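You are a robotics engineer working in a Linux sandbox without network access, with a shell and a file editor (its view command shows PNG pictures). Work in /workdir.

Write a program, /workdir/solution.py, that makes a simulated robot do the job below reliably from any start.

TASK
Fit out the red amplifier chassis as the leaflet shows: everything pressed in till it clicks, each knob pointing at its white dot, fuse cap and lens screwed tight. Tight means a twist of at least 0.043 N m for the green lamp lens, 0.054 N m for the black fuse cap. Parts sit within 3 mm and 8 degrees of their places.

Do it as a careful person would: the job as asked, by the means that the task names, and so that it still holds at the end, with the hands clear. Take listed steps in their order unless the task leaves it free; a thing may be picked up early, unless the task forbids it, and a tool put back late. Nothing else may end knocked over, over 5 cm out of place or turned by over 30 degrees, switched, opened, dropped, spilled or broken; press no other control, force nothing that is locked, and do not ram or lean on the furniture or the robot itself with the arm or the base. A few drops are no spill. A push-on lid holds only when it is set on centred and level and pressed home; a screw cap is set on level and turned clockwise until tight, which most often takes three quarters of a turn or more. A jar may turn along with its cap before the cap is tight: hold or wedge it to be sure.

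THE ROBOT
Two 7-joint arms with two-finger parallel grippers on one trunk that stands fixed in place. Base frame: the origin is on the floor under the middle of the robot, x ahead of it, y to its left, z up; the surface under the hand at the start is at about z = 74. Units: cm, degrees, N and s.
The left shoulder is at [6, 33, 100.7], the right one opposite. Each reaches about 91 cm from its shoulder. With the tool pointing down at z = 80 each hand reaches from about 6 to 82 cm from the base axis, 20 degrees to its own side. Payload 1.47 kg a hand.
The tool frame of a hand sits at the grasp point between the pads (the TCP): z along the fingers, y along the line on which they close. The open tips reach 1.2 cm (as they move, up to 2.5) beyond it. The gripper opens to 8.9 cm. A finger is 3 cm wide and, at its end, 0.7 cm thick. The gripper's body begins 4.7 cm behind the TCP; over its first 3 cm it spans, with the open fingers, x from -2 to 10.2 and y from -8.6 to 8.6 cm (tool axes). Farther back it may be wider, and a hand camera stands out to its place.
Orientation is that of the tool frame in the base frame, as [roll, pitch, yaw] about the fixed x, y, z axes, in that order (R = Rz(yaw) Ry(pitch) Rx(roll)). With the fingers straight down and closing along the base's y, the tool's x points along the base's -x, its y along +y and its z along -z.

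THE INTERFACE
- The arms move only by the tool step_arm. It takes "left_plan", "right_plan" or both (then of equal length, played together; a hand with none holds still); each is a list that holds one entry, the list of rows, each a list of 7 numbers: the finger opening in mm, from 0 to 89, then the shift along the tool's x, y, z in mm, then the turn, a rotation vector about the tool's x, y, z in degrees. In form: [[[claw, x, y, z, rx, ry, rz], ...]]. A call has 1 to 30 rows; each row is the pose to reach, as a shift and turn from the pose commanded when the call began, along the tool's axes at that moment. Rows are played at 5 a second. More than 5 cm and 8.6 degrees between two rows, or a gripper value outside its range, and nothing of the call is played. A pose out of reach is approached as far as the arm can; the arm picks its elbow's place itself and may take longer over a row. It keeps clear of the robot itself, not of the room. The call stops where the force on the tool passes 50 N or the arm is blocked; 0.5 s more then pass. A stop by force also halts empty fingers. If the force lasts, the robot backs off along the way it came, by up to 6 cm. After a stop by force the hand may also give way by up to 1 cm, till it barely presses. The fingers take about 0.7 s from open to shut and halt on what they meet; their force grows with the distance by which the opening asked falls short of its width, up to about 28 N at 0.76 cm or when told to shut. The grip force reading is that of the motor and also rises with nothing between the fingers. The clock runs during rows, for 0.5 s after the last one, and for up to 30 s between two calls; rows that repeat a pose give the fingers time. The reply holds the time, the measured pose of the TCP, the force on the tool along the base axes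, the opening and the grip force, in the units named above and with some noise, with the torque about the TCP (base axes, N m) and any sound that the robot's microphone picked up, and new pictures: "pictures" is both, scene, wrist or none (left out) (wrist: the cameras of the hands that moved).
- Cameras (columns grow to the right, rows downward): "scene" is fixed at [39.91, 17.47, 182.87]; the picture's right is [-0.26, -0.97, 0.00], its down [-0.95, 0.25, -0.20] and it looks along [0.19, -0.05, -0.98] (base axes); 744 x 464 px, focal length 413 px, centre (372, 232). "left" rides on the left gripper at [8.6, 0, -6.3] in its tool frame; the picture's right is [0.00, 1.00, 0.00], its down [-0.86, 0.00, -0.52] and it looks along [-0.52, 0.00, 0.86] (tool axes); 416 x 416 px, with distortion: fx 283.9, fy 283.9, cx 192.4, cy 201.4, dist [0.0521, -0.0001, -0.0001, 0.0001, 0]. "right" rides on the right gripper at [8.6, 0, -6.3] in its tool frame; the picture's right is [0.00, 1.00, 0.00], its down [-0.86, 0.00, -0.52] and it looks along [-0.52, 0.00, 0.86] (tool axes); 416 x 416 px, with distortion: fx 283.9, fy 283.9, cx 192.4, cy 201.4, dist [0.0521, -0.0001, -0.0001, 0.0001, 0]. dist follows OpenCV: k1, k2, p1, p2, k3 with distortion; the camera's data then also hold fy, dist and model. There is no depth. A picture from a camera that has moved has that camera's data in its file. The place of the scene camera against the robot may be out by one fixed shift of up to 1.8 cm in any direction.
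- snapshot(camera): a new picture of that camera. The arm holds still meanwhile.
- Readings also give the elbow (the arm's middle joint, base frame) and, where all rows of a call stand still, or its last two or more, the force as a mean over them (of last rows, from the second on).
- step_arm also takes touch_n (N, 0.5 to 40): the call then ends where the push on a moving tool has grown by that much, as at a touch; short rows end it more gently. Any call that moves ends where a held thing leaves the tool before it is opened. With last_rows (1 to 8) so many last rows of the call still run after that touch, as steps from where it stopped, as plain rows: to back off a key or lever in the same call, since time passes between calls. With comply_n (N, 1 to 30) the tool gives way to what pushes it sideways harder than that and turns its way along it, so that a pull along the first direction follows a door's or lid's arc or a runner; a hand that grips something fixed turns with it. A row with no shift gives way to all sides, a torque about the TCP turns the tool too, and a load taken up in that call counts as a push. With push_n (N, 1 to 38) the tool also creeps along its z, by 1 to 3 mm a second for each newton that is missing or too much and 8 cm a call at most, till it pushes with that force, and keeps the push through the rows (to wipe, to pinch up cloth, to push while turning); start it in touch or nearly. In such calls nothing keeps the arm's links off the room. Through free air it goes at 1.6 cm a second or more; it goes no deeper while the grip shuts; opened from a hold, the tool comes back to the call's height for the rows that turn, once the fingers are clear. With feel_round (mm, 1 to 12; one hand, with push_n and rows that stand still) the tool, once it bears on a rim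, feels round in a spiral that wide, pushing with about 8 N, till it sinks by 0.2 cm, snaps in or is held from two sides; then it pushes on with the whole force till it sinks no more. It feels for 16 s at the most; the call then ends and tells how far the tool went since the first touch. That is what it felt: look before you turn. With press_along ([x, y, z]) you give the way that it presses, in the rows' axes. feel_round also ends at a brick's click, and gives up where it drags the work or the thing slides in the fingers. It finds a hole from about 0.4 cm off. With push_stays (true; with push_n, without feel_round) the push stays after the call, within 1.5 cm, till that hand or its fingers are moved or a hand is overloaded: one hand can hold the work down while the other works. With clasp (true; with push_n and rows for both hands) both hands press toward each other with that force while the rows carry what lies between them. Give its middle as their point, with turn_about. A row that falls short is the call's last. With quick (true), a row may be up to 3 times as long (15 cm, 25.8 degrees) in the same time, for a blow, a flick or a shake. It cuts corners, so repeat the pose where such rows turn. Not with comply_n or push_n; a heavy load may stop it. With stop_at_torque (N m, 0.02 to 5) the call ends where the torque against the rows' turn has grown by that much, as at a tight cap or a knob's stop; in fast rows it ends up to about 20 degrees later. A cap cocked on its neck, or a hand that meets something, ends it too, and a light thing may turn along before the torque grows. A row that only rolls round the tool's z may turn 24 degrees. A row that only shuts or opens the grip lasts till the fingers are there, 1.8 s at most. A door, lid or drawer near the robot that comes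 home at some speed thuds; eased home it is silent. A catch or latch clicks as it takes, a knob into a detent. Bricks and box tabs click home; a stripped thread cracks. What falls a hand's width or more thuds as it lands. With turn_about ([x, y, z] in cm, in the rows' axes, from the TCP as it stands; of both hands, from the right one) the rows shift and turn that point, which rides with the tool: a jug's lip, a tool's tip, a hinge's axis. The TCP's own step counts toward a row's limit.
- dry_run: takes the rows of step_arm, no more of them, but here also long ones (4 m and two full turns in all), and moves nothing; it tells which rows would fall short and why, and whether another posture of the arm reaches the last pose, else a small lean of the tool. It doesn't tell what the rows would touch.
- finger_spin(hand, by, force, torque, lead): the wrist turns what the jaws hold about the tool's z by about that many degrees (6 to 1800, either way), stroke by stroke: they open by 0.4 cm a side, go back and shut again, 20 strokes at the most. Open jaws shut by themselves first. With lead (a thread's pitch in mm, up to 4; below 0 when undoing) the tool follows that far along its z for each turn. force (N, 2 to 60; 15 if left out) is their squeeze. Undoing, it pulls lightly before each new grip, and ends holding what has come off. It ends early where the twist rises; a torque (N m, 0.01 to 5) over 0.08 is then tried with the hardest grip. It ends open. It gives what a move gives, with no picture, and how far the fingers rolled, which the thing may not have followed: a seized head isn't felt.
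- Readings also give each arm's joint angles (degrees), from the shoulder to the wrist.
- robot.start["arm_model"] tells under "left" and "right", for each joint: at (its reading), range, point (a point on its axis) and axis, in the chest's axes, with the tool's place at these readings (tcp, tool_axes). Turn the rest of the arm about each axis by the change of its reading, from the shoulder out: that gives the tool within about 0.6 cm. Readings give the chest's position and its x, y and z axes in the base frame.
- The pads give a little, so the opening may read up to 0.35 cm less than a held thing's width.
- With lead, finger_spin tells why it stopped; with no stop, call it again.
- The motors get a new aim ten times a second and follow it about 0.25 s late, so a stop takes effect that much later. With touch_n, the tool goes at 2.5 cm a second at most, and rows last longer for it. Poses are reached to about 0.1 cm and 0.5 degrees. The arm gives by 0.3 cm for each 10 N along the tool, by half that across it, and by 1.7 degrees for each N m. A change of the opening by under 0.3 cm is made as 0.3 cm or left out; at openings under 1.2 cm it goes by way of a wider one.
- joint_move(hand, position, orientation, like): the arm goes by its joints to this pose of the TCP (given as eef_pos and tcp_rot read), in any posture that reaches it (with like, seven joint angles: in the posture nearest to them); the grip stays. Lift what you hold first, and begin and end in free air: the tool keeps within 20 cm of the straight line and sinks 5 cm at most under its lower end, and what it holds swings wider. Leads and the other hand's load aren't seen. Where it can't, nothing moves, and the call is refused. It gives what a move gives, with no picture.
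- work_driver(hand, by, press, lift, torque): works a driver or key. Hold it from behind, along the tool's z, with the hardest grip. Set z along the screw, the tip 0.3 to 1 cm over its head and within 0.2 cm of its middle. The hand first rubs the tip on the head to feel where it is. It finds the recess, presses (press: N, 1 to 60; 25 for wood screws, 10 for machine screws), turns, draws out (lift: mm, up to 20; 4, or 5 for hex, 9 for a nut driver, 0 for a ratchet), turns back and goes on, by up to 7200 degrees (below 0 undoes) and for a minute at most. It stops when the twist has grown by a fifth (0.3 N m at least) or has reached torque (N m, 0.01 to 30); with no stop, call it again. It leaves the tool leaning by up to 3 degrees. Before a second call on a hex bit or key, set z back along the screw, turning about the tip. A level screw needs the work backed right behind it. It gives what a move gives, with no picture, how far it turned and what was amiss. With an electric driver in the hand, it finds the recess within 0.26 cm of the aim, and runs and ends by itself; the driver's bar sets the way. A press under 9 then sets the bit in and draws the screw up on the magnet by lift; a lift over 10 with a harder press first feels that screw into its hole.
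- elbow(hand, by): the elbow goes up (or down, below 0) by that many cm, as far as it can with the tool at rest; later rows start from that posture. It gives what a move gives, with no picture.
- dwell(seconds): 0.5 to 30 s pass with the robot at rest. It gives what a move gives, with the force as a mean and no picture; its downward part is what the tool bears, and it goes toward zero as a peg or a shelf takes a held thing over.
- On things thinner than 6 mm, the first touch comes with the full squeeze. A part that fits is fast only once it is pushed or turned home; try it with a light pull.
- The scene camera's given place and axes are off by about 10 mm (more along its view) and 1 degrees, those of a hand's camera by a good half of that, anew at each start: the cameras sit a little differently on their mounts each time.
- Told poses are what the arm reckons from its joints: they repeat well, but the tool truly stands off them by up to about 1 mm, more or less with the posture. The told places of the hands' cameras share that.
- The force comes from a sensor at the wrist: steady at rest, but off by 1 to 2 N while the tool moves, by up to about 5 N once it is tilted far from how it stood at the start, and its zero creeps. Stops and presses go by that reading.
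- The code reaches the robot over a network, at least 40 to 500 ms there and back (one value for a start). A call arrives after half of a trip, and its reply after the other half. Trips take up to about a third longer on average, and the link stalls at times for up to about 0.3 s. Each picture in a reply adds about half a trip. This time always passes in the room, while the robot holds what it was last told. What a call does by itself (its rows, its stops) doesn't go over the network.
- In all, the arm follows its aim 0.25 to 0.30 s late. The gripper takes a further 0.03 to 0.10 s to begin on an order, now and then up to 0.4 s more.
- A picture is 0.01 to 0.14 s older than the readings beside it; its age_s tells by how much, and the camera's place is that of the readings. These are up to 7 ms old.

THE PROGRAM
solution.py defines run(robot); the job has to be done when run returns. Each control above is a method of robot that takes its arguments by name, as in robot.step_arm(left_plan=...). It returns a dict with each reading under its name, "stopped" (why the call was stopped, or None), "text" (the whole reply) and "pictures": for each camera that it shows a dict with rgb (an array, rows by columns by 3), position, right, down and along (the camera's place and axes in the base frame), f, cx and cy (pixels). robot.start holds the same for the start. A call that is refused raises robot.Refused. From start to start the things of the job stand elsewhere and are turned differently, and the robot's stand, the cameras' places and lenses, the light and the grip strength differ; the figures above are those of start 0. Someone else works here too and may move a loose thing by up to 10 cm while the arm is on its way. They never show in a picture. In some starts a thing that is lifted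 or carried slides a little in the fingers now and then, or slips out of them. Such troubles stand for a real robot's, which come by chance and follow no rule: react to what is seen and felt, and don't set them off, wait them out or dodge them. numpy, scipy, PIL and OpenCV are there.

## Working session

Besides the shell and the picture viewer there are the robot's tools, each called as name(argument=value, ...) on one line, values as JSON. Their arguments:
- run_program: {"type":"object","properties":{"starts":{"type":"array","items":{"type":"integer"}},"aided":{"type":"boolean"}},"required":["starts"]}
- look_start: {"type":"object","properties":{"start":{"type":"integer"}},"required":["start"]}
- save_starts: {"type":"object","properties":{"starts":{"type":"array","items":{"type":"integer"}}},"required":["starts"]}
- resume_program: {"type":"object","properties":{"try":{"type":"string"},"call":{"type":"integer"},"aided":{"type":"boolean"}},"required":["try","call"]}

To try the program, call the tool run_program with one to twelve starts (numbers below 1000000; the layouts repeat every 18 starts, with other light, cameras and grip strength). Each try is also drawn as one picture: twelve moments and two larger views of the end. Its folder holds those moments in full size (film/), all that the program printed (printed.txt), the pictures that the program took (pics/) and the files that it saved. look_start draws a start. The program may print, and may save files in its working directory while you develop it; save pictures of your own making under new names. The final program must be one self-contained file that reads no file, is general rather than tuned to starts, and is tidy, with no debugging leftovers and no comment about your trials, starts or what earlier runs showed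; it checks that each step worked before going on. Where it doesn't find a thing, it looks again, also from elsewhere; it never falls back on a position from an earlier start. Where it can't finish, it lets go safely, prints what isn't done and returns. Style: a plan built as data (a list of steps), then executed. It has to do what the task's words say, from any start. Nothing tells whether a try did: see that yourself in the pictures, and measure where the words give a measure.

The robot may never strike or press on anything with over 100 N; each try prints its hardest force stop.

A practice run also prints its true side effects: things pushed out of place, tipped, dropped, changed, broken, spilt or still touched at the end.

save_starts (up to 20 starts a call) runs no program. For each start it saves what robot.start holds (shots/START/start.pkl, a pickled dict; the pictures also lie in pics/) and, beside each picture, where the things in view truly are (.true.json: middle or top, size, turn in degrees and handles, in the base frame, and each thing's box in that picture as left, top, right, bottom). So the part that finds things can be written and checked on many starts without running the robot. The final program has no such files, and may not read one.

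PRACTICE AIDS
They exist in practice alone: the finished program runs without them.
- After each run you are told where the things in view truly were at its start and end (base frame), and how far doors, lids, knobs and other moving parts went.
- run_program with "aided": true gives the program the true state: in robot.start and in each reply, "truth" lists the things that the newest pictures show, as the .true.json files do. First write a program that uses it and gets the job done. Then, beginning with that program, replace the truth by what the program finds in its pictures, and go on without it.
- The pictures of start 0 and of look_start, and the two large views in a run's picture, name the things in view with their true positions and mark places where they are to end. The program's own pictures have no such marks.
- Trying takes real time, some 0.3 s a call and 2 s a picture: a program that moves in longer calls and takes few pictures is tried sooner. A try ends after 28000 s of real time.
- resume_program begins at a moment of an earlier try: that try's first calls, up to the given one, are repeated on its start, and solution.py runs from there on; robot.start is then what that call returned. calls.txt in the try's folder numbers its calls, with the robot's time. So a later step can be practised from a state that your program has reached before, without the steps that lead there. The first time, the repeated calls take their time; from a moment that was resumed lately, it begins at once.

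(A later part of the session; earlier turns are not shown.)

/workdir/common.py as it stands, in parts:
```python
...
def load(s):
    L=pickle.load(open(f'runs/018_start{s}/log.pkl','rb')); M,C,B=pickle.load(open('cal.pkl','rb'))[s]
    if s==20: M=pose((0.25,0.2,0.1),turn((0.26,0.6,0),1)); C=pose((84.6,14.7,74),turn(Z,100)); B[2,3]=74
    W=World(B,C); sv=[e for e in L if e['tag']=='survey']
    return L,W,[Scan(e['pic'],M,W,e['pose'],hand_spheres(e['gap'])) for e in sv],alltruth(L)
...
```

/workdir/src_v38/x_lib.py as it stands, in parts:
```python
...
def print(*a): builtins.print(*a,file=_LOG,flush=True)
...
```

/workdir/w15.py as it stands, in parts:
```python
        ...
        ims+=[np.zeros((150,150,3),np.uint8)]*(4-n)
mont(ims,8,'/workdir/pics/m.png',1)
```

```bash
cd /workdir && grep -v '#L$' src/g_parts.py
```

```text
# ---------------------------------------------------------------- finding the parts

class Scan(View):
    """A view with its colours taken against the bench top, its edges, and what the hand hides."""

    def __init__(self, picture, mount, world, tool, spheres, on_chassis=False):
        super().__init__(picture, mount)
        rows, columns = self.red.shape
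        pixels = lattice(np.arange(rows), np.arange(columns))[:, ::-1]
        ground = self.trace(pixels, world.bench[2, 3])
        self.rays = (ground - self.camera[:3, 3]).reshape(rows, columns, 3).astype(np.float32)
        hand = np.zeros((rows, columns), np.uint8)
        centres = apply(tool, spheres[:, :3])
        for at, depth, radius in zip(self.project(centres), apply(inverse(self.camera), centres)[:, 2], spheres[:, 3]):
            if depth > 4:
                cv2.circle(hand, tuple(int(a) for a in at), int((radius + 0.35) * self.focal / depth), 1, -1)
        free = hand == 0
        free[:3] = free[-3:] = free[:, :3] = free[:, -3:] = False
        built = world.bare_chassis().grown(0.25).boxes
        built += [box((-w, -w, 0), (w, w, part.kind.length), part.frame)
                  for part in world.parts if part.fitted for w in [part.kind.width / 2]]
        self.open = free if on_chassis else free & ~self.covers(Solids(built))
        x, y, _ = apply(inverse(world.bench), ground).T.reshape(3, rows, columns)
        bare = self.open & (x > BENCH[0][0]) & (x < 36) & (y > BENCH[0][1]) & (y < BENCH[1][1])
        tone = self.logs - self.backdrop(bare & ~self.covers(Solids([box(*RACK, world.bench)])))
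        fine, broad = (np.array([cv2.Sobel(blur(self.logs, sigma), -1, 1 - n, n, scale=0.125) for n in (0, 1)])
                       for sigma in (0.9, 3.5))
        steep, gentle = (np.sqrt((gradient ** 2).sum(0).mean(2)) + 1e-6 for gradient in (fine, broad))
        strength = np.maximum(steep - gentle, 0)
        dx, dy = fine * (strength / steep)[..., None]
        crest = cv2.dilate(strength, np.ones((3, 3), np.uint8))
        edges = np.dstack([(dx * dx - dy * dy).mean(2), (2 * dx * dy).mean(2)]) / (crest ** 2 + 0.011 ** 2)[..., None]
        slopes = np.dstack([dx.mean(2), dy.mean(2)]) / (crest + 0.008)[..., None]
        red, green, blue = np.moveaxis(blur(tone, 0.7), 2, 0)
        light, plain = (red + green + blue) / 3, ramp(np.abs(red - blue), 0.35, 0.2)
        paints = {"blue": ramp(blue - red, 0.45, 0.7),
                  "orange": ramp(red - green, 0.35, 0.5) * ramp(green - blue, 0.2, 0.4),
                  "green": ramp(green - red, 0.2, 0.5) * ramp(green - blue, 0.1, 0.3),
                  "black": ramp(light, -0.25, -0.6) * plain, "dark": ramp(light, -0.08, -0.3) * plain,
                  "smoke": ramp(light, -0.08, -0.25) * ramp(light, -1.0, -0.7) * plain,
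                  "bright": ramp(light, 0.0, 0.2) * plain, "dull": 1 - ramp(light, 0.0, 0.15) * plain,
                  "clear": np.maximum(ramp(light, -0.45, -0.2), 1 - plain),
                  "metal": ramp(cv2.dilate(light, np.ones((9, 9), np.uint8)), 0.0, 0.25) * plain,
                  "pale": ramp(light, -0.5, -0.2) * plain, "line": ramp(blur(light, 2) - light, -0.02, 0.06),
                  "pins": ramp(blur(strength, 1.5), 0.008, 0.03) * plain,
                  "cream": (np.maximum(ramp(red - blue, 0.06, 0.18), ramp(light, 0.15, 0.3)) * ramp(light, -0.9, -0.6)
                            * ramp(red - green, 0.22, 0.14) * ramp(green - red, 0.2, 0.1))}
        paints["grey"] = 1 - paints["green"]
        self.sharp = {name: packed(image) for name, image in paints.items()} | {"edge": edges, "slope": slopes}
        self.soft = {name: blur(image, 1.5) for name, image in self.sharp.items()}
        self.open, self.light = packed(self.open), tone.mean(2)
        del self.rays, self.logs, self.red, self.wood, self.specks

    def marked(self, name, frames, rows, rough=False):
        """The values of a map at these marks of each frame, and how far each is in sight."""
        pixels = self.project(carried(frames, rows))
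        values = sample((self.soft if rough else self.sharp)[name], pixels)
        if values.ndim == 3:
            ahead = self.project(carried(frames, rows[:, :3] + 0.05 * rows[:, 6:]))
            u, v = np.moveaxis(unit(ahead - pixels + 1e-6), 2, 0)
            a, b = (v * v - u * u, -2 * u * v) if name == "edge" else (2 * u, 2 * v)
            values = a * values[..., 0] + b * values[..., 1]
        return values, sample(self.open, pixels)

    def covers(self, solids):
        """The pixels whose line of sight meets one of the solids."""
        hit = np.zeros(self.red.shape, bool)
        for T, half in solids.boxes + [(T, np.array([r, r, h])) for T, r, h in solids.cylinders]:
            eye = apply(inverse(T), self.camera[:3, 3])
            slopes = 1 / (np.moveaxis(self.rays @ T[:3, :3].astype(np.float32), 2, 0) + 1e-9)
            ends = [[float(s * h - e) * slope for h, e, slope in zip(half, eye, slopes)] for s in (-1, 1)]
            hit |= np.maximum(np.minimum(*ends).max(0), 0) < np.maximum(*ends).min(0)
        return hit

    def backdrop(self, bare):
        """The colour that the empty bench top would have at each pixel."""
        logs, bare = self.logs[::4, ::4], bare[::4, ::4] & (np.ptp(self.logs[::4, ::4], axis=2) < 0.12)
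        guess = np.full_like(logs, np.median(logs[bare]) if bare.sum() > 50 else 5.0)
        for sigma, below, above in ((20, 0.5, 0.3), (10, 0.25, 0.15), (6, 0.15, 0.1), (4, 0.12, 0.08)):
            step = (logs - guess).mean(2)
            weights = (bare & (step > -below) & (step < above)).astype(np.float32)[..., None]
            guess = (blur(logs * weights, sigma) + 0.03 * guess) / (blur(weights, sigma)[..., None] + 0.03)
        return cv2.resize(guess, self.red.shape[::-1])


# What the round parts look like. Bands: paint, then height and radius of either end. Faces: paint, height, radius, way.
BANDS = {
    CAPACITOR: (("pins", 0, 0.9, 1.1, 0.9), ("black", 1.1, 1.55, 1.9, 1.55), ("blue", 1.9, 1.72, 7.3, 1.72)),
    RECTIFIER: (("pins", 0, 0.9, 1.1, 0.9), ("orange", 1.1, 1.65, 3.3, 1.65), ("smoke", 4.2, 0.75, 8.6, 0.75),
                ("dark", 9.6, 1.1, 10.3, 0.5)),
    OUTPUT: (("pins", 0, 0.9, 1.1, 0.9), ("black", 1.1, 1.6, 3.2, 1.6), ("smoke", 4.05, 0.72, 6.85, 0.72),
             ("dark", 7.55, 1.4, 8.45, 0.7)),
    PREAMP: (("pins", 0, 0.65, 0.8, 0.65), ("glass", 1.1, 1.07, 4.6, 1.07), ("smoke", 1.6, 0.48, 4.0, 0.48),
             ("dark", 4.75, 1.0, 5.5, 0.3)),
    CAN: (("metal", 0, 1.35, 6.2, 1.35),),
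    FUSE: (("bright", 0, 0.32, 3.2, 0.32),),
    LENS: (("grey", 0, 1.0, 0.7, 1.0), ("green", 0.75, 0.8, 1.5, 0.62)),
    CAP: (("black", 0, 1.02, 2.4, 0.98),),
}
FACES = {
    CAPACITOR: (("pale", 7.3, 1.4, 1), ("glass", 7.3, 1.72, 1)),
    RECTIFIER: (("dark", 9.6, 1.1, 1),),
    OUTPUT: (("dark", 7.55, 1.4, 1),),
    PREAMP: (("dark", 4.75, 1.0, 1),),
    CAN: (("pale", 6.2, 1.35, 1), ("dark", 6.2, 0.55, 1), ("glass", 0, 1.3, -1)),
    FUSE: (("bright", 3.2, 0.32, 1),),
    LENS: (("green", 0.9, 0.8, 1), ("glass", 0.7, 1.0, 1), ("grey", 0, 1.05, -1), ("glass", 0, 0.6, -1)),
    CAP: (("dark", 2.4, 0.95, 1), ("dark", 0, 1.0, -1), ("glass", 0, 0.68, -1)),
}
KEY_PAINT = {CAPACITOR: "blue", RECTIFIER: "smoke", OUTPUT: "smoke", PREAMP: "smoke", CAN: "metal", FUSE: "bright",
             LENS: "green", CAP: "black", KNOB: "cream"}
BLADE = np.array([(-0.6, -1.27), (0.6, -1.27), (0.57, 0.25), (0.1, 1.8), (-0.1, 1.8), (-0.57, 0.25)])


def marks(kind):
    """Sample points of a part whose x faces the camera: by paint, rows of point, outward normal and tangent."""
    out = {"edge": np.zeros((0, 9))}

    def add(paint, points, normal, tangents=(0, 0, 0)):
        rows = np.concatenate(np.broadcast_arrays(np.array(points, float), normal, tangents), 1)
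        out[paint] = np.r_[out.get(paint, np.zeros((0, 9))), rows].astype(np.float32)

    if kind is KNOB:
        corners = np.c_[BLADE, np.full(len(BLADE), kind.length)]
        for a, b in zip(corners, np.roll(corners, -1, 0)):
            count = int(np.linalg.norm(b - a) / 0.3) + 1
            add("edge", a + np.outer(np.arange(0.5, count) / count, b - a), Z, unit(b - a))
        add("bright", np.r_[lattice((-0.35, 0, 0.35), (-1, -0.6, -0.2), [2]), lattice((-0.3, 0.3), (0.2, 0.7), [2])], Z)
        add("line", lattice([0], (0.2, 0.5, 0.8, 1.1), [2]), Z)
        add("dull", np.r_[lattice((-0.4, 0.4), [-1.9], [2]), lattice((-1.2, 1.2), (-1.2, 1.2), [2]), [(0, 2.4, 2)]], Z)
        return out
    front, sides = np.array([level(a) for a in (-50, -17, 17, 50)]), np.array([-Y, Y])
    for paint, low, first, high, last in BANDS[kind]:
        count = int((high - low) / 0.7) + 2
        for share in np.arange(0.5, count) / count:
            z, radius = low + share * (high - low), first + share * (last - first)
            if paint != "glass":
                add(paint, front * radius * 0.85 + z * Z, X)
            if paint != "pins":
                add("edge", sides * radius + z * Z, X, unit(sides * (last - first) + (high - low) * Z))
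            if paint in ("smoke", "black"):
                add("slope", sides * radius + z * Z, X, sides)
        for z, radius in {"glass": (), "pins": (), "dark": ((low, first),)}.get(paint, ((low, first), (high, last))):
            add("edge", front * radius + z * Z, X, np.cross(Z, front))
    around = "dull" if kind in (CAN, FUSE) else "clear"
    add(around, lattice([0], np.array([-1, 1]) * (kind.width / 2 + 0.4), np.linspace(0.3, kind.length - 0.3, 4)), X)
    add(around, lattice([0], [0], (-1.1, -0.7, kind.length + 0.7, kind.length + 1.1)), X)
    for paint, z, radius, way in FACES[kind]:
        if paint != "glass":
            add(paint, ring(0.7 * radius, 12, z), way * Z)
        add("edge", ring(radius, 12, z), way * Z, np.cross(Z, ring(1, 12)))
    return out


def knob_hull():
    """Points all over a knob, with their outward normals."""
    rows = [np.r_[radius * level(a) + z * Z, unit(level(a) + flare * Z)] for a in range(0, 360, 20)
            for z, radius, flare in ((0.05, 0.93, -0.8), (0.35, 0.95, 0), (0.75, 0.9, 0.2), (1.05, 0.78, 0.6))]
    rows += [np.r_[point, -Z] for point in ring(0.7, 8)]
    for point, way in MARKS[KNOB]["edge"].reshape(-1, 3, 3)[:, ::2]:
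        out = np.cross(way, Z)
        rows += [np.r_[point - 0.38 * Z, out], np.r_[point, unit(out + Z)], np.r_[point - 0.1 * out, Z]]
        if np.hypot(*point[:2]) > 1.1:
            rows += [np.r_[point - 0.75 * Z, unit(out - Z)], np.r_[point - 0.1 * out - 0.75 * Z, -Z]]
    return np.array(rows, np.float32)


MARKS = {kind: marks(kind) for kind in KINDS}
KNOB_HULL = knob_hull()


def outline_likeness(frames, scans, rough):
    """How well the outline of a knob in each frame parts its colour from the rest."""
    (points, normals), sums = np.split(KNOB_HULL, 2, 1), np.zeros((2, len(frames)))
    for scan in scans:
        some = np.flatnonzero(sample(scan.open, scan.project(frames[:, :3, 3])) > 0.5)
        if len(some):
            F = frames[some].astype(np.float32)
            facing = (unit(scan.camera[:3, 3] - F[:, :3, 3])[:, None] @ F[:, :3, :3])[:, 0]
            (inner, shown), (outer, free) = (scan.marked("cream", F, points + d * normals, rough) for d in (-0.15, 0.2))
            weights = ramp(np.abs(facing @ normals.T), 0.45, 0.15) * shown * free
            sums[:, some] += (weights * (inner - outer)).sum(1), weights.sum(1)
    return sums[0] / (sums[1] + 3)


def likeness(kind, frames, scans, rough=False):
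    """How well each frame of a part of this kind matches the scans, from 0 to 1."""
    if kind is KNOB and (frames[:, 2, 2] < 0.8).all():
        return outline_likeness(frames, scans, rough)
    sums, best_shown = np.zeros((2, len(MARKS[kind]), len(frames))), np.zeros(len(frames))
    for scan in scans:
        shown = scan.read(scan.open, frames, kind.spheres).mean(1)
        best_shown = np.maximum(best_shown, shown)
        some = np.flatnonzero(shown > 0.4)
        if not len(some):
            continue
        F = frames[some].astype(np.float32)
        eye = unit(scan.camera[:3, 3] - F[:, :3, 3] - F[:, :3, 2] * kind.length / 2)
        if kind is not KNOB:
            F[:, :3, 1] = unit(np.cross(F[:, :3, 2], eye) + 1e-6 * F[:, :3, 1])
            F[:, :3, 0] = np.cross(F[:, :3, 1], F[:, :3, 2])
        facing = (eye[:, None] @ F[:, :3, :3])[:, 0].astype(np.float32)
        for n, (paint, rows) in enumerate(MARKS[kind].items()):
            values, weights = scan.marked(paint, F, rows, rough)
            weights = weights * np.clip(facing @ rows[:, 3:6].T, 0, 1) * shown[some, None] ** 3
            weights *= rows[:, 2] >= np.where(F[:, 2:3, 2] > 0.8, kind.pins, -9)
            sums[:, n, some] += (weights * values).sum(1), weights.sum(1)
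    edge, seen = sums[:, 0]
    paint, shown = sums[:, 1:]
    weights = shown / (shown + 3) + 1e-6
    colour = np.exp((weights * np.log(0.05 + 0.95 * np.clip(paint / (shown + 1e-3), 0, 1))).sum(0) / weights.sum(0))
    return np.sqrt(np.maximum(edge / (seen + 3), 0) * colour * best_shown)


def candidates(kind, rest, places, yaws):
    """The frames of a part in this rest with its middle over these places."""
    frames = np.tile([resting(kind, rest, yaw=yaw) for yaw in yaws], (len(places), 1, 1, 1))
    frames[..., :3, 3] += places[:, None]
    return frames.reshape(-1, 4, 4)


def polish(kind, frame, scans):
    """The best frame near this one, and its likeness."""
    spin = 5 if kind is KNOB else 0 if abs(frame[2, 2]) > 0.8 else 20 / kind.length
    return settle(lambda f: likeness(kind, f, scans), frame, 0.16, spin, 4, (0, 0, kind.length / 2))


def track(kind, frame, scans):
    """The best frame within about 2 cm of this one, and its likeness."""
    steps = np.arange(-2, 2.1, 0.4)
    spins = (0,) if kind is not KNOB and frame[2, 2] > 0.8 else np.arange(-24, 25, 8)
    frames = nudged(frame, lattice(steps, steps, spins), (0, 0, kind.length / 2))
    rough = frames[np.argmax(likeness(kind, frames, scans, True))]
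    return max(polish(kind, frame, scans), polish(kind, rough, scans), key=lambda match: match[1])


def search(kind, world, scans, places, count, tumbled):
    """The best matches for a loose part of this kind over these places and in the rack: (likeness, part)."""
    paint, height, rests = KEY_PAINT[kind], kind.rests[0][0], [*kind.rests, *HEADLONG.get(kind, ())]
    if kind is KNOB and not tumbled:
        paint, height, rests = "bright", kind.length, [UPRIGHT]
    pixels = [scan.project(places + height * Z) for scan in scans]
    seen = np.array([sample(scan.open, at) for scan, at in zip(scans, pixels)])
    keyed = np.array([sample(scan.soft[paint], at) for scan, at in zip(scans, pixels)])
    keyed = (keyed * seen).sum(0) > {"cream": 0.7, "green": 0.1}.get(paint, 0.4) * seen.sum(0) + 0.1
    frames = [candidates(kind, rest, places[keyed], range(0, 360, 10)) for rest in rests]
    frames = np.concatenate(frames + ([] if kind in (KNOB, FUSE) else [candidates(kind, UPRIGHT, places, [0])]))
    fixed = sum((part.solids() for part in world.parts), Solids([box(*RACK, world.bench)]) + world.bare_chassis())
    frames = frames[fixed.gaps(frames, kind.spheres) > -0.5]
    chunks = np.array_split(frames, len(frames) // 4000 + 1)
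    scores = np.concatenate([likeness(kind, chunk, scans, True) for chunk in chunks])
    middles, found = carried(frames, kind.length / 2 * Z[None])[:, 0], []
    while len(found) < count and len(frames) and scores.max() > 0.15:
        best = np.argmax(scores)
        frame, score = polish(kind, frames[best], scans)
        part = Part(kind, frame)
        found.append((score * (part.room(fixed) > -0.35), part))
        alike = (frames[:, :3, 1:3] * frames[best, :3, 1:3]).sum(1)[:, 0 if kind is KNOB else 1:].min(1) > 0.85
        scores[alike & (np.linalg.norm(middles - middles[best], axis=1) < 1.2)] = 0
    for hole in world.holes(kind):
        frame, score = polish(kind, hole, scans)
        found.append((score, Part(kind, frame)))
    return sorted(found, key=lambda match: -match[0])


# The likeness that a part mostly reaches where it really is: lying, and standing.
USUAL = {CAPACITOR: (0.62, 0.53), RECTIFIER: (0.5, 0.39), OUTPUT: (0.55, 0.39), PREAMP: (0.55, 0.42), CAN: (0.6, 0.61),
         FUSE: (0.68, 0.58), LENS: (0.54, 0.56), CAP: (0.68, 0.66), KNOB: (0.65, 0.75)}
# The least likeness of a part that sits in its place on the chassis.
SEATED = {CAPACITOR: 0.25, RECTIFIER: 0.2, OUTPUT: 0.17, PREAMP: 0.2, CAN: 0.4,
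          FUSE: 0.42, LENS: 0.4, CAP: 0.45, KNOB: 0.45}
# The places where a loose part may be.
BENCH_TOP = lattice(np.arange(BENCH[0][0], 36, 0.5), np.arange(BENCH[0][1], BENCH[1][1], 0.5), [0])
DECK_TOP = lattice(np.arange(-22, 22, 0.5), np.arange(-10, 10, 0.5), [DECK])


def find_parts(world, scans, places, tumbled=False):
    """The loose parts over these places that explain the scans best, no more of a kind than the world lacks;
    with tumbled, the knobs that do not stand."""
    due = {kind: kind.count - sum(p.kind is kind for p in world.parts) for kind in ([KNOB] if tumbled else KINDS)}
    matches = [(score / USUAL[kind][int(part.stands)], part) for kind in due if due[kind]
               for score, part in search(kind, world, scans, places, 3 * due[kind] + 5, tumbled)]
    parts = []
    for belief, part in sorted(matches, key=lambda match: -match[0]):
        taken, overlap = sum((other.solids() for other in parts), Solids()), min(0.6, part.kind.width / 2)
        if belief > 0.7 and due[part.kind] and part.room(taken) > -overlap:
            due[part.kind] -= 1
            parts.append(part)
    return parts


def rim(centre, radius, count):
    """Edge marks round a level circle."""
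    return np.c_[ring(radius, count) + centre, np.zeros((count, 3)), np.cross(Z, ring(1, count))]


def border(low, high):
    """Edge marks round the top of a box."""
    (a, b, _), (c, d, z) = low, high
    sides = [(lattice((a, c), np.arange(b + 0.5, d, 1.5), [z]), Y),
             (lattice(np.arange(a + 0.5, c, 0.5), (b, d), [z]), X)]
    return np.concatenate([np.c_[points, 0 * points, 0 * points + way] for points, way in sides])


RACK_EDGES = np.concatenate([border(*RACK)] + [rim((0, y, RACK_TOP), kind.outline[0][1] + 0.11, 12)
                                               for kind in KINDS if kind is not FUSE for y in kind.holes])


def fit_edges(edges, frame, scans, reach):
    """The frame nearby where these edge marks lie best on the scans' edges."""
    def score(frames, rough):
        return sum(np.prod(scan.marked("edge", frames, edges, rough), 0).sum(1) for scan in scans)

    middle = edges[:, :3].mean(0)
    frame = settle(lambda f: score(f, True), frame, reach / 3, reach / 2, 2, middle)[0]
    return settle(lambda f: score(f, False), frame, 0.06, 0.15, 3, middle)[0]


def closed_end(kind, scan, centre, outward):
    """Above zero where the end of a can or cap at this place is its top, below zero where it is the open one."""
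    shifts = lattice((-0.1, 0, 0.1), (-0.15, 0, 0.15), np.linspace(-0.6, 0.6, 13))
    frames = along(centre, outward) @ [pose(shift) for shift in shifts]
    light = scan.light if kind is CAN else np.minimum(scan.light, -1.0)

    def hollow(inner, outer):
        inside, around = (scan.read(light, frames, ring(radius, 16)) for radius in (inner, outer))
        return np.quantile(around - inside, 0.45, 1).max()

    return hollow(0.4, 0.7) - hollow(1.0, 1.3) + 0.05 if kind is CAN else 0.75 - hollow(0.35, 0.85)
```

```bash
cd /workdir && cp -r src src_v40 && cp solution.py final_v40.py && md5sum solution.py
```

```text
3378e71c67391ab5efa1c9765a8108f5  solution.py
```

run_program(starts=[200,201,202,203,204,205])

```text
start 200: the program ran to its end; ended at 3809 s after 1906 calls; force stops 0; side effects: none; picture: runs/040_start200/film.png
truly, at the start (base frame, cm): red amplifier chassis middle [84.6, 14.7, 79.5], turned 100.0 degrees; white cartridge fuse middle [62.5, -8.0, 75.6], turned -90.0 degrees; small preamp valve middle [66.2, 35.1, 75.0], turned -19.0 degrees; silver shielding can middle [55.4, 42.9, 75.3], turned -63.0 degrees; small preamp valve middle [55.8, 12.8, 75.0], turned -55.0 degrees; silver shielding can middle [53.9, 33.3, 75.3], turned -143.0 degrees; small preamp valve middle [63.8, 39.8, 75.0], turned -116.0 degrees; silver shielding can middle [55.8, 26.7, 77.1], turned -90.0 degrees; black-based output valve middle [62.5, 17.0, 78.8], turned -90.0 degrees; black-based output valve middle [67.0, 12.1, 75.6], turned -96.0 degrees; tan-based rectifier valve middle [62.5, 3.8, 79.7], turned -90.0 degrees; blue filter capacitor middle [71.9, -14.6, 75.7], turned 156.0 degrees; cream pointer knob middle [54.2,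 20.4, 75.0], turned 2.0 degrees; cream pointer knob middle [54.1, 15.9, 75.0], turned -92.0 degrees; cream pointer knob middle [51.9, 10.4, 75.0], turned 173.0 degrees; cream pointer knob middle [55.9, 5.0, 75.0], turned -64.0 degrees
truly, at the end (base frame, cm): red amplifier chassis middle [75.6, 20.5, 79.5], turned 89.0 degrees; small preamp valve middle [75.0, 14.9, 82.8], turned -173.0 degrees; silver shielding can middle [75.0, 14.9, 83.1], turned 164.0 degrees; silver shielding can middle [74.8, 8.7, 83.1], turned -171.0 degrees; silver shielding can middle [74.7, 2.5, 83.1], turned -106.0 degrees; black-based output valve middle [75.3, 30.0, 84.3], turned -62.0 degrees; black-based output valve middle [75.1, 22.5, 84.3], turned 169.0 degrees; tan-based rectifier valve middle [75.5, 38.0, 85.2], turned -73.0 degrees; blue filter capacitor middle [68.4, 4.2, 83.6], turned 149.0 degrees; cream pointer knob middle [81.6, 13.1, 81.1], turned 88.0 degrees; cream pointer knob middle [81.7, 18.7, 81.1], turned 89.0 degrees; cream pointer knob middle [81.8, 24.3, 81.1], turned 89.0 degrees; cream pointer knob middle [81.3, 1.9, 81.1], turned 89.0 degrees; cream pointer knob middle [81.4, 7.5, 81.1], turned 89.0 degrees; green lamp lens middle [82.2, 31.3, 81.0], turned -176.0 degrees; black fuse cap middle [82.4, 37.8, 82.2], turned -62.0 degrees

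start 201: the program ran to its end; ended at 2274 s after 1419 calls; force stops 0; side effects: none; picture: runs/040_start201/film.png
truly, at the start (base frame, cm): red amplifier chassis middle [78.7, 21.9, 79.5], turned -110.0 degrees; white cartridge fuse middle [57.5, -3.0, 75.6], turned -90.0 degrees; small preamp valve middle [54.3, 41.5, 75.0], turned -5.0 degrees; silver shielding can middle [47.8, 42.1, 75.3], turned 164.0 degrees; small preamp valve middle [48.8, 48.2, 75.0], turned -45.0 degrees; silver shielding can middle [53.4, 32.3, 75.3], turned -93.0 degrees; small preamp valve middle [46.3, 29.9, 75.0], turned -70.0 degrees; silver shielding can middle [46.5, 35.0, 75.3], turned 20.0 degrees; black-based output valve middle [57.5, 22.0, 78.8], turned -90.0 degrees; black-based output valve middle [57.2, -8.5, 75.5], turned -122.0 degrees; tan-based rectifier valve middle [57.5, 8.8, 79.7], turned -90.0 degrees; blue filter capacitor middle [57.5, 2.2, 78.1], turned -90.0 degrees; cream pointer knob middle [52.6, 24.9, 75.0], turned 94.0 degrees; cream pointer knob middle [51.8, 20.7, 75.0], turned -102.0 degrees; cream pointer knob middle [51.6, 15.2, 75.0], turned -89.0 degrees; cream pointer knob middle [51.0, 10.5, 75.0], turned 123.0 degrees
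truly, at the end (base frame, cm): red amplifier chassis middle [78.7, 21.9, 79.5], turned -110.0 degrees; silver shielding can middle [85.4, 38.6, 83.1], turned -163.0 degrees; silver shielding can middle [81.1, 27.0, 83.1], turned -169.0 degrees; silver shielding can middle [83.2, 32.8, 83.1], turned -178.0 degrees; black-based output valve middle [75.9, 12.8, 84.3], turned -79.0 degrees; black-based output valve middle [78.5, 19.8, 84.3], turned -176.0 degrees; tan-based rectifier valve middle [73.1, 5.3, 85.2], turned -88.0 degrees; blue filter capacitor middle [90.8, 35.0, 83.6], turned -88.0 degrees; cream pointer knob middle [79.3, 41.4, 81.1], turned -110.0 degrees; cream pointer knob middle [73.5, 25.6, 81.1], turned -110.0 degrees; cream pointer knob middle [75.4, 30.9, 81.1], turned -110.0 degrees; cream pointer knob middle [77.4, 36.1, 81.1], turned -111.0 degrees; cream pointer knob middle [71.6, 20.3, 81.1], turned -111.0 degrees; green lamp lens middle [68.9, 13.8, 81.0], turned -86.0 degrees; black fuse cap middle [66.7, 7.7, 82.2], turned -65.0 degrees

start 202: the program ran to its end; ended at 1967 s after 1360 calls; force stops 0; side effects: none; picture: runs/040_start202/film.png
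truly, at the start (base frame, cm): red amplifier chassis middle [77.8, 13.5, 79.5], turned -90.0 degrees; white cartridge fuse middle [62.5, -8.0, 75.6], turned -90.0 degrees; small preamp valve middle [71.2, 38.7, 75.0], turned -160.0 degrees; silver shielding can middle [56.9, 23.0, 75.3], turned 171.0 degrees; small preamp valve middle [52.3, 28.6, 75.0], turned 85.0 degrees; silver shielding can middle [64.5, 40.2, 75.3], turned 42.0 degrees; small preamp valve middle [57.3, 46.6, 75.0], turned 145.0 degrees; silver shielding can middle [56.0, 38.2, 75.3], turned -150.0 degrees; black-based output valve middle [62.5, 17.0, 78.8], turned -90.0 degrees; black-based output valve middle [62.5, 10.4, 78.8], turned -90.0 degrees; tan-based rectifier valve middle [57.7, -10.3, 75.8], turned 8.0 degrees; blue filter capacitor middle [69.5, -15.9, 75.7], turned -78.0 degrees; cream pointer knob middle [58.3, 32.0, 75.0], turned -167.0 degrees; cream pointer knob middle [55.5, 16.7, 75.0], turned -99.0 degrees; cream pointer knob middle [54.3, 12.4, 75.0], turned -72.0 degrees; cream pointer knob middle [52.7, 5.7, 75.0], turned 168.0 degrees
truly, at the end (base frame, cm): red amplifier chassis middle [77.8, 13.5, 79.5], turned -90.0 degrees; small preamp valve middle [78.3, 25.3, 82.9], turned -175.0 degrees; silver shielding can middle [78.3, 25.3, 83.1], turned -177.0 degrees; small preamp valve middle [78.3, 31.5, 82.8], turned -143.0 degrees; silver shielding can middle [56.6, 42.4, 77.1], turned 176.0 degrees; small preamp valve middle [78.3, 19.1, 82.9], turned -146.0 degrees; silver shielding can middle [78.3, 31.5, 83.1], turned 164.0 degrees; black-based output valve middle [78.3, 4.0, 84.3], turned -97.0 degrees; black-based output valve middle [78.3, 11.5,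 84.3], turned -85.0 degrees; tan-based rectifier valve middle [78.3, -4.1, 85.2], turned 141.0 degrees; blue filter capacitor middle [84.6, 30.0, 83.7], turned 179.0 degrees; cream pointer knob middle [58.3, 32.0, 75.0], turned -167.0 degrees; cream pointer knob middle [55.5, 16.7, 75.0], turned -99.0 degrees; cream pointer knob middle [54.3, 12.4, 75.0], turned -72.0 degrees; cream pointer knob middle [52.7, 5.7, 75.0], turned 168.0 degrees; cream pointer knob middle [55.9, 0.0, 75.0], turned -134.0 degrees
Stopped: the hand has no way to the shielding can. Not done: shielding can 3, fuse, lamp lens, fuse cap, knob 1, knob 2, knob 3, knob 4, knob 5.

start 203: the program ran to its end; ended at 2512 s after 1526 calls; force stops 0; side effects: none; picture: runs/040_start203/film.png
truly, at the start (base frame, cm): red amplifier chassis middle [72.6, 16.2, 79.5], turned -92.0 degrees; white cartridge fuse middle [52.5, -8.0, 75.6], turned -90.0 degrees; small preamp valve middle [45.1, 36.9, 75.0], turned -161.0 degrees; silver shielding can middle [62.3, 43.8, 75.3], turned -141.0 degrees; small preamp valve middle [43.2, 24.1, 75.0], turned 129.0 degrees; silver shielding can middle [45.8, 32.1, 77.1], turned -90.0 degrees; small preamp valve middle [47.4, 27.9, 75.0], turned 155.0 degrees; silver shielding can middle [43.9, 45.4, 75.3], turned 105.0 degrees; black-based output valve middle [52.5, 17.0, 78.8], turned -90.0 degrees; black-based output valve middle [52.5, 39.2, 75.5], turned 77.0 degrees; tan-based rectifier valve middle [61.6, -13.0, 75.8], turned 0.0 degrees; blue filter capacitor middle [52.5, -2.8, 78.1], turned -90.0 degrees; cream pointer knob middle [48.8, 22.9, 75.0], turned -20.0 degrees; cream pointer knob middle [44.3, 16.4, 75.0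], turned -131.0 degrees; cream pointer knob middle [44.6, 11.5, 75.0], turned -67.0 degrees; cream pointer knob middle [45.3, 6.2, 75.0], turned -74.0 degrees
truly, at the end (base frame, cm): red amplifier chassis middle [72.6, 16.3, 79.5], turned -92.0 degrees; silver shielding can middle [73.3, 21.8, 83.1], turned -174.0 degrees; silver shielding can middle [73.7, 34.2, 83.1], turned -87.0 degrees; small preamp valve middle [73.3, 21.8, 82.9], turned -174.0 degrees; silver shielding can middle [73.5, 28.0, 83.1], turned 175.0 degrees; black-based output valve middle [72.8, 6.7, 84.3], turned -95.0 degrees; black-based output valve middle [73.1, 14.2, 84.3], turned 149.0 degrees; tan-based rectifier valve middle [72.5, -1.3, 85.2], turned 137.0 degrees; blue filter capacitor middle [80.0, 32.5, 83.7], turned -19.0 degrees; cream pointer knob middle [66.9, 29.4, 81.1], turned -92.0 degrees; cream pointer knob middle [66.3, 12.6, 81.1], turned -92.0 degrees; cream pointer knob middle [66.5, 18.2, 81.1], turned -92.0 degrees; cream pointer knob middle [66.7, 23.8, 81.1], turned -92.0 degrees; cream pointer knob middle [67.1, 35.0, 81.1], turned -92.0 degrees; green lamp lens middle [65.9, 5.5, 81.0], turned -134.0 degrees; black fuse cap middle [65.6, -1.0, 82.2], turned -172.0 degrees

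start 204: the program ran to its end; ended at 2337 s after 1466 calls; force stops 0; side effects: none; picture: runs/040_start204/film.png
truly, at the start (base frame, cm): red amplifier chassis middle [78.1, 12.4, 79.5], turned -87.0 degrees; white cartridge fuse middle [62.5, -8.0, 75.6], turned -90.0 degrees; small preamp valve middle [69.9, 39.7, 75.0], turned 66.0 degrees; silver shielding can middle [63.8, 38.8, 75.3], turned 19.0 degrees; small preamp valve middle [53.1, 34.7, 75.0], turned -24.0 degrees; silver shielding can middle [59.1, 42.5, 75.3], turned -15.0 degrees; small preamp valve middle [62.5, 23.1, 77.7], turned -90.0 degrees; silver shielding can middle [55.1, 40.5, 75.3], turned -156.0 degrees; black-based output valve middle [62.5, 17.0, 78.8], turned -90.0 degrees; black-based output valve middle [62.5, 10.4, 78.8], turned -90.0 degrees; tan-based rectifier valve middle [62.5, 3.8, 79.7], turned -90.0 degrees; blue filter capacitor middle [60.1, -14.1, 75.7], turned 85.0 degrees; cream pointer knob middle [54.1, 20.8, 75.0], turned -77.0 degrees; cream pointer knob middle [52.5, 16.0, 75.0], turned 2.0 degrees; cream pointer knob middle [55.6, 1.7, 75.0], turned -59.0 degrees; cream pointer knob middle [54.3, 9.0, 75.0], turned -92.0 degrees
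truly, at the end (base frame, cm): red amplifier chassis middle [78.1, 12.4, 79.5], turned -87.0 degrees; small preamp valve middle [78.3, 18.0, 82.9], turned -165.0 degrees; silver shielding can middle [78.0, 24.2, 83.1], turned 159.0 degrees; silver shielding can middle [77.7, 30.4, 83.1], turned 177.0 degrees; silver shielding can middle [78.3, 18.0, 83.1], turned -177.0 degrees; black-based output valve middle [79.1, 2.9, 84.3], turned -96.0 degrees; black-based output valve middle [78.7, 10.4, 84.3], turned -86.0 degrees; tan-based rectifier valve middle [79.5, -5.0, 85.2], turned -104.0 degrees; blue filter capacitor middle [84.0, 29.2, 83.6], turned 19.0 degrees; cream pointer knob middle [72.1, 8.2, 81.1], turned -87.0 degrees; cream pointer knob middle [71.3, 25.0, 81.1], turned -87.0 degrees; cream pointer knob middle [71.6, 19.4, 81.1], turned -87.0 degrees; cream pointer knob middle [71.9, 13.8, 81.1], turned -87.0 degrees; cream pointer knob middle [71.0, 30.6, 81.1], turned -87.0 degrees; green lamp lens middle [72.3, 1.1, 81.0], turned -154.0 degrees; black fuse cap middle [72.6, -5.4, 82.2], turned -25.0 degrees

start 205: the program ran to its end; ended at 2763 s after 1812 calls; force stops 0; side effects: none; picture: runs/040_start205/film.png
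truly, at the start (base frame, cm): red amplifier chassis middle [80.1, 15.7, 79.5], turned 84.0 degrees; white cartridge fuse middle [57.5, -3.0, 75.6], turned -90.0 degrees; small preamp valve middle [55.2, 42.1, 75.0], turned 128.0 degrees; silver shielding can middle [54.4, 47.9, 75.3], turned 95.0 degrees; small preamp valve middle [49.7, 48.7, 75.0], turned -142.0 degrees; silver shielding can middle [59.0, 49.2, 75.3], turned 141.0 degrees; small preamp valve middle [60.9, 38.2, 75.0], turned -88.0 degrees; silver shielding can middle [48.9, 32.9, 75.3], turned 53.0 degrees; black-based output valve middle [52.6, -1.1, 75.5], turned -176.0 degrees; black-based output valve middle [49.1, 40.6, 75.6], turned 160.0 degrees; tan-based rectifier valve middle [57.5, 8.8, 79.7], turned -90.0 degrees; blue filter capacitor middle [60.5, -8.4, 75.7], turned -38.0 degrees; cream pointer knob middle [51.1, 26.6, 75.0], turned -83.0 degrees; cream pointer knob middle [49.7, 20.6, 75.0], turned -106.0 degrees; cream pointer knob middle [49.9, 15.4, 75.0], turned -86.0 degrees; cream pointer knob middle [51.5, 11.4, 75.0], turned -71.0 degrees
truly, at the end (base frame, cm): red amplifier chassis middle [74.8, 16.5, 79.5], turned 78.0 degrees; small preamp valve middle [73.1, 11.1, 82.9], turned 142.0 degrees; silver shielding can middle [71.8, 5.1, 83.1], turned 135.0 degrees; silver shielding can middle [73.1, 11.1, 83.1], turned 159.0 degrees; silver shielding can middle [70.4, -1.0, 83.1], turned 151.0 degrees; black-based output valve middle [74.7, 18.6, 84.3], turned -178.0 degrees; black-based output valve middle [76.4, 25.9, 84.3], turned -171.0 degrees; tan-based rectifier valve middle [78.1, 33.7, 85.2], turned -72.0 degrees; blue filter capacitor middle [64.6,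 1.8, 83.7], turned 167.0 degrees; cream pointer knob middle [78.0, 2.6, 81.1], turned 77.0 degrees; cream pointer knob middle [81.6, 19.0, 81.1], turned 78.0 degrees; cream pointer knob middle [80.4, 13.5, 81.1], turned 78.0 degrees; cream pointer knob middle [79.2, 8.0, 81.1], turned 77.0 degrees; cream pointer knob middle [76.8, -2.9, 81.1], turned 78.0 degrees; green lamp lens middle [83.4, 25.8, 81.0], turned -97.0 degrees; black fuse cap middle [84.8, 32.2, 82.2], turned 63.0 degrees
```

View /workdir/runs/040_start202/film.png

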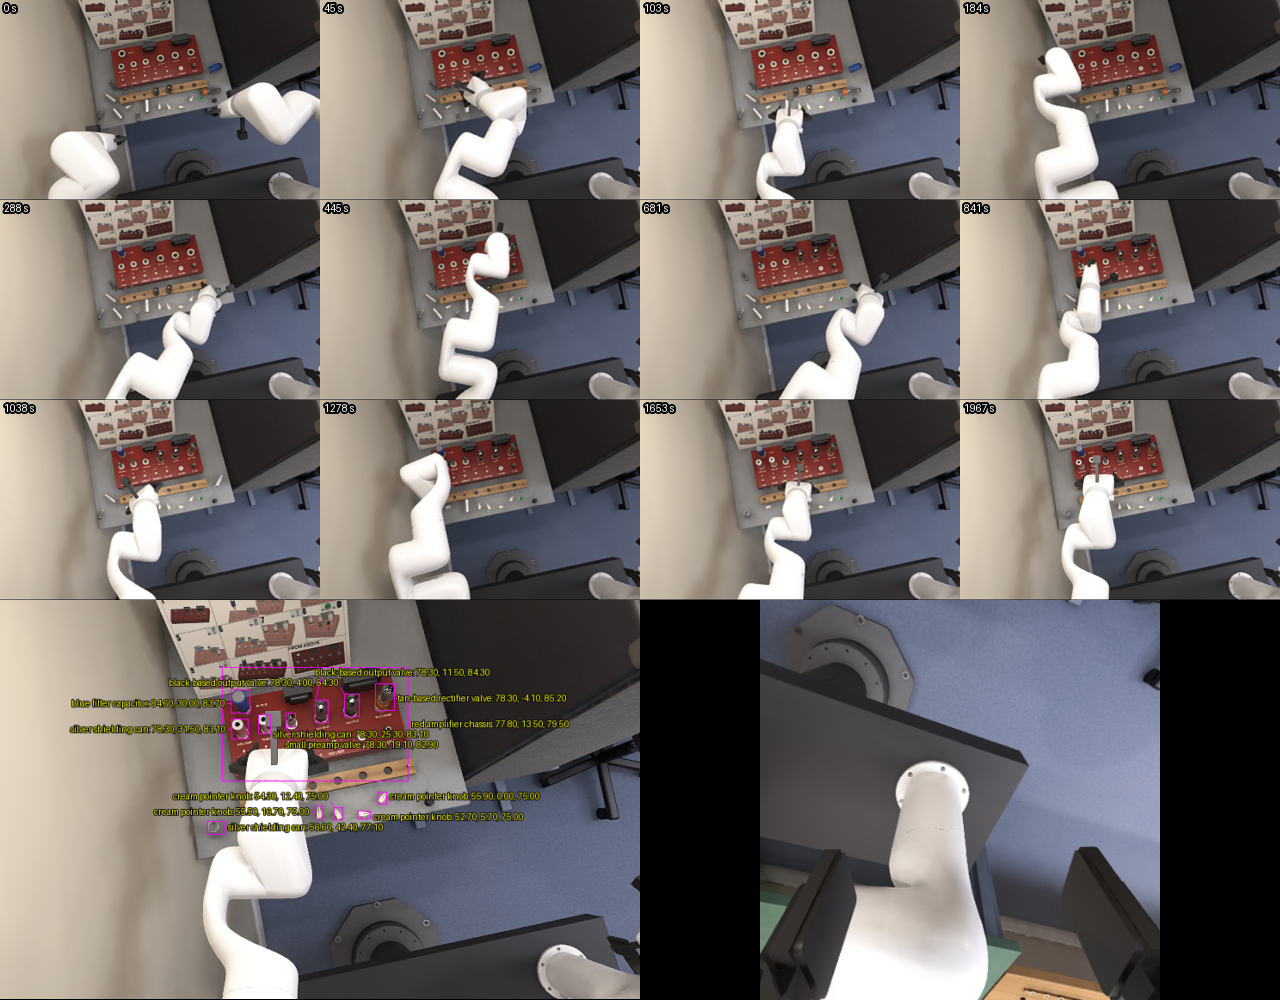

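```bash
cd /workdir && ls runs/040_start202/ && ls runs/040_start202/pics | wc -l && ls runs/040_start202/pics | tail -5 && cat runs/040_start202/printed.txt | tail; python3 - <<'E'
import json,glob,numpy as np
fs=sorted(glob.glob('/workdir/runs/040_start202/pics/*left.json'))
print(json.load(open(fs[-1])).keys())
E
python3 - <<'E'
L=[l.split() for l in open('/workdir/runs/040_start202/calls.txt')]
out=[];last=None
for n,t,_,c in L:
    k={'step_arm':'s','joint_move':'J','dwell':'d','snapshot':'P'}.get(c,c)
    out.append((int(n),float(t),k))
s=''
for i,(n,t,k) in enumerate(out):
    if i%100==0: s+=f'\n{n} {t}: '
    s+=k
print(s)
E
```

```text
calls.txt
film
film.png
pics
printed.txt
solution.py
502
966_left.png
970_left.json
970_left.png
976_left.json
976_left.png
Stopped: the hand has no way to the shielding can. Not done: shielding can 3, fuse, lamp lens, fuse cap, knob 1, knob 2, knob 3, knob 4, knob 5.
dict_keys(['position', 'right', 'down', 'along', 'f', 'cx', 'cy', 'fy', 'dist', 'model', 'age_s'])

1 1.4: sJJJJdPJJdPJdPJJdPJJdPJJJdPJJdPJJJdPJdPJJJdPsJJdPJJJdPJdPJdPJdPJdPJdPJdPJdPJdPJJdPJJdPJdPJJdPJdPJdPJ
101 158.7: JJdPJJdPJJJdPJJJJdPJJJdPJJJdPJdPJdPsJJdPssssssJJJJJJsdsssssssssssssssssssssJJdPJdPJdPJJdPsJJdPssssss
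201 303.7: sssJJJJJJsdssssssJJJJdPJJdPsJdPssssssJJJJsdssssssssssssssssssssssssJJdPJdPJdPJJdPsJdPssssssJsdssssss
301 441.7: sssssssssssssssssssssJJdPJdPJdPJdPsJJdPssssssJJsdsssssssssssssssssssssssssJJJdPJdPJJdPJdPsJdPssssssJ
401 568.4: JJJJJsdssssssssssssssssssJJJdPJdPJJdPJJdPsJJdPssssdssssJdPJdPJdPJdPJdPJdPJJdPJdPJdPJdPJdPJdPJdPJdPJd
501 701.2: PJJdPJdPJJJdPJdPJdPJJJJJdPJJdPJJJdPJJJdPJJdPJdPJdPJJdPsJdPssssssJJJJJsdssssssssssssssssssssJJJdPJdPJ
601 860.9: dPJdPsJJJJJdPssssssJJJJsdssdsJJJJJsdssdsJsdssdsJJsdssssssssJJJJdPJdPJdPJdPJdPJdPJdPJJdPJdPJdPJdPJdPJ
701 1015.5: dPJdPJdPJdPJJdPJdPJJJdPJdPJdPJJJJdPJJJJdPJJdPJJJdPJJJdPJJJJdPJdPJJJdPJJdPsJJJJJdPssssssJJsdssssssJJJ
801 1177.3: JdPJJdPsJdPsssssssJJJJJsdssssssssssssssssssssJJdPJdPJdPJdPsJdPssssssJJJJsdssssssssssssssssssJJdPJdPJ
901 1318.8: dPJJdPsJJJdPsssssssJJJJsdsssssssssssssssssssssJJJdPJdPJdPJJdPsJJJdPssssssJJJsdssssssJJJJdPJJJJJdPdss
1001 1476.2: sJJdPJJJdPJdPJdPJdPJdPJdPJdPJJdPJdPJdPJdPJdPJdPJdPJdPJdPJJdPJdPJJJdPJdPJdPJJJJdPJJJJdPJdPdsssJdPJdPJ
1101 1613.6: dPJdPJdPJdPJdPJdPJJdPJdPJdPJdPJdPJdPJdPJdPJdPJJdPJdPJJJdPJdPJdPJJJdPJJJJdPJdPdsssJdPJdPJdPJdPJdPJdPJ
1201 1746.2: dPJdPJJJdPJdPJdPJdPJdPJdPJdPJdPJdPJJdPJdPJJJdPJdPJdPJJJdPJJJJdPJdPdsssJdPJdPJdPJdPJdPJdPJdPJdPJJdPJd
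1301 1878.5: PJdPJdPJdPJdPJdPJdPJdPJJdPJdPJJJdPJdPJdPJJJdPJJJJdPJdPdsss
```

```bash
cd /workdir && cat > fv.py <<'E'
# fv.py run cols call,call,... : montage of a final run's pictures
import sys,glob,cv2,numpy as np,re
run,cols=sys.argv[1],int(sys.argv[2]); fs={int(re.findall(r'(\d+)_left',f)[0]):f for f in glob.glob(f'/workdir/runs/{run}/pics/*_left.png')}
sel=[]
for a in sys.argv[3].split(','):
    if '-' in a: lo,hi=map(int,a.split('-')); sel+=[k for k in sorted(fs) if lo<=k<=hi]
    else: sel.append(int(a))
sc=float(sys.argv[4]) if len(sys.argv)>4 else 0.75
ims=[]
for k in sel:
    im=cv2.resize(cv2.imread(fs[k]),None,fx=sc,fy=sc,interpolation=cv2.INTER_AREA); cv2.putText(im,str(k),(4,18),0,0.6,(0,255,255),2); ims.append(im)
while len(ims)%cols: ims.append(0*ims[0])
cv2.imwrite('/workdir/pics/m.png',np.vstack([np.hstack(ims[i:i+cols]) for i in range(0,len(ims),cols)])); print(sel)
E
ls runs/040_start202/pics/*left.png | sed 's/.*\///; s/_left.png//' | sort -n | tr '\n' ' ' | cut -c1-1400; python3 fv.py 040_start202 5 600-625,760-812,955-1000 0.6
```

```text
000 009 014 018 023 027 034 039 045 048 055 061 067 071 074 078 081 085 089 092 096 101 106 109 114 118 121 127 132 138 145 150 156 160 163 169 211 215 218 222 228 259 264 268 311 314 317 321 325 367 371 374 377 382 424 427 431 435 439 477 480 485 489 494 507 510 513 516 519 522 526 529 533 536 539 542 545 548 551 555 558 564 567 570 577 581 587 592 596 599 602 606 610 650 653 656 659 668 722 725 729 732 735 738 741 745 748 751 754 757 760 763 766 769 773 776 782 785 788 794 800 804 809 815 821 824 829 833 841 864 868 872 911 914 917 920 924 960 963 966 970 976 1016 1019 1022 1026 1033 1056 1063 1071 1076 1080 1083 1086 1089 1092 1095 1099 1102 1105 1108 1111 1114 1117 1120 1123 1127 1130 1135 1138 1141 1148 1154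 1157 1164 1167 1170 1173 1176 1179 1182 1185 1189 1192 1195 1198 1201 1204 1208 1211 1214 1218 1221 1226 1229 1232 1237 1243 1246 1253 1256 1259 1262 1266 1269 1272 1275 1280 1283 1286 1289 1292 1295 1298 1301 1304 1308 1311 1316 1319 1322 1327 1333 1337 1344 1347 1350 1353 1356 1359 1362 1365 1369 1372 1375 1378 1381 1384 1387 1390 1393 1397 1400 1405 1408 1411 1417 1423 1426 
[602, 606, 610, 760, 763, 766, 769, 773, 776, 782, 785, 788, 794, 800, 804, 809, 960, 963, 966, 970, 976]
```

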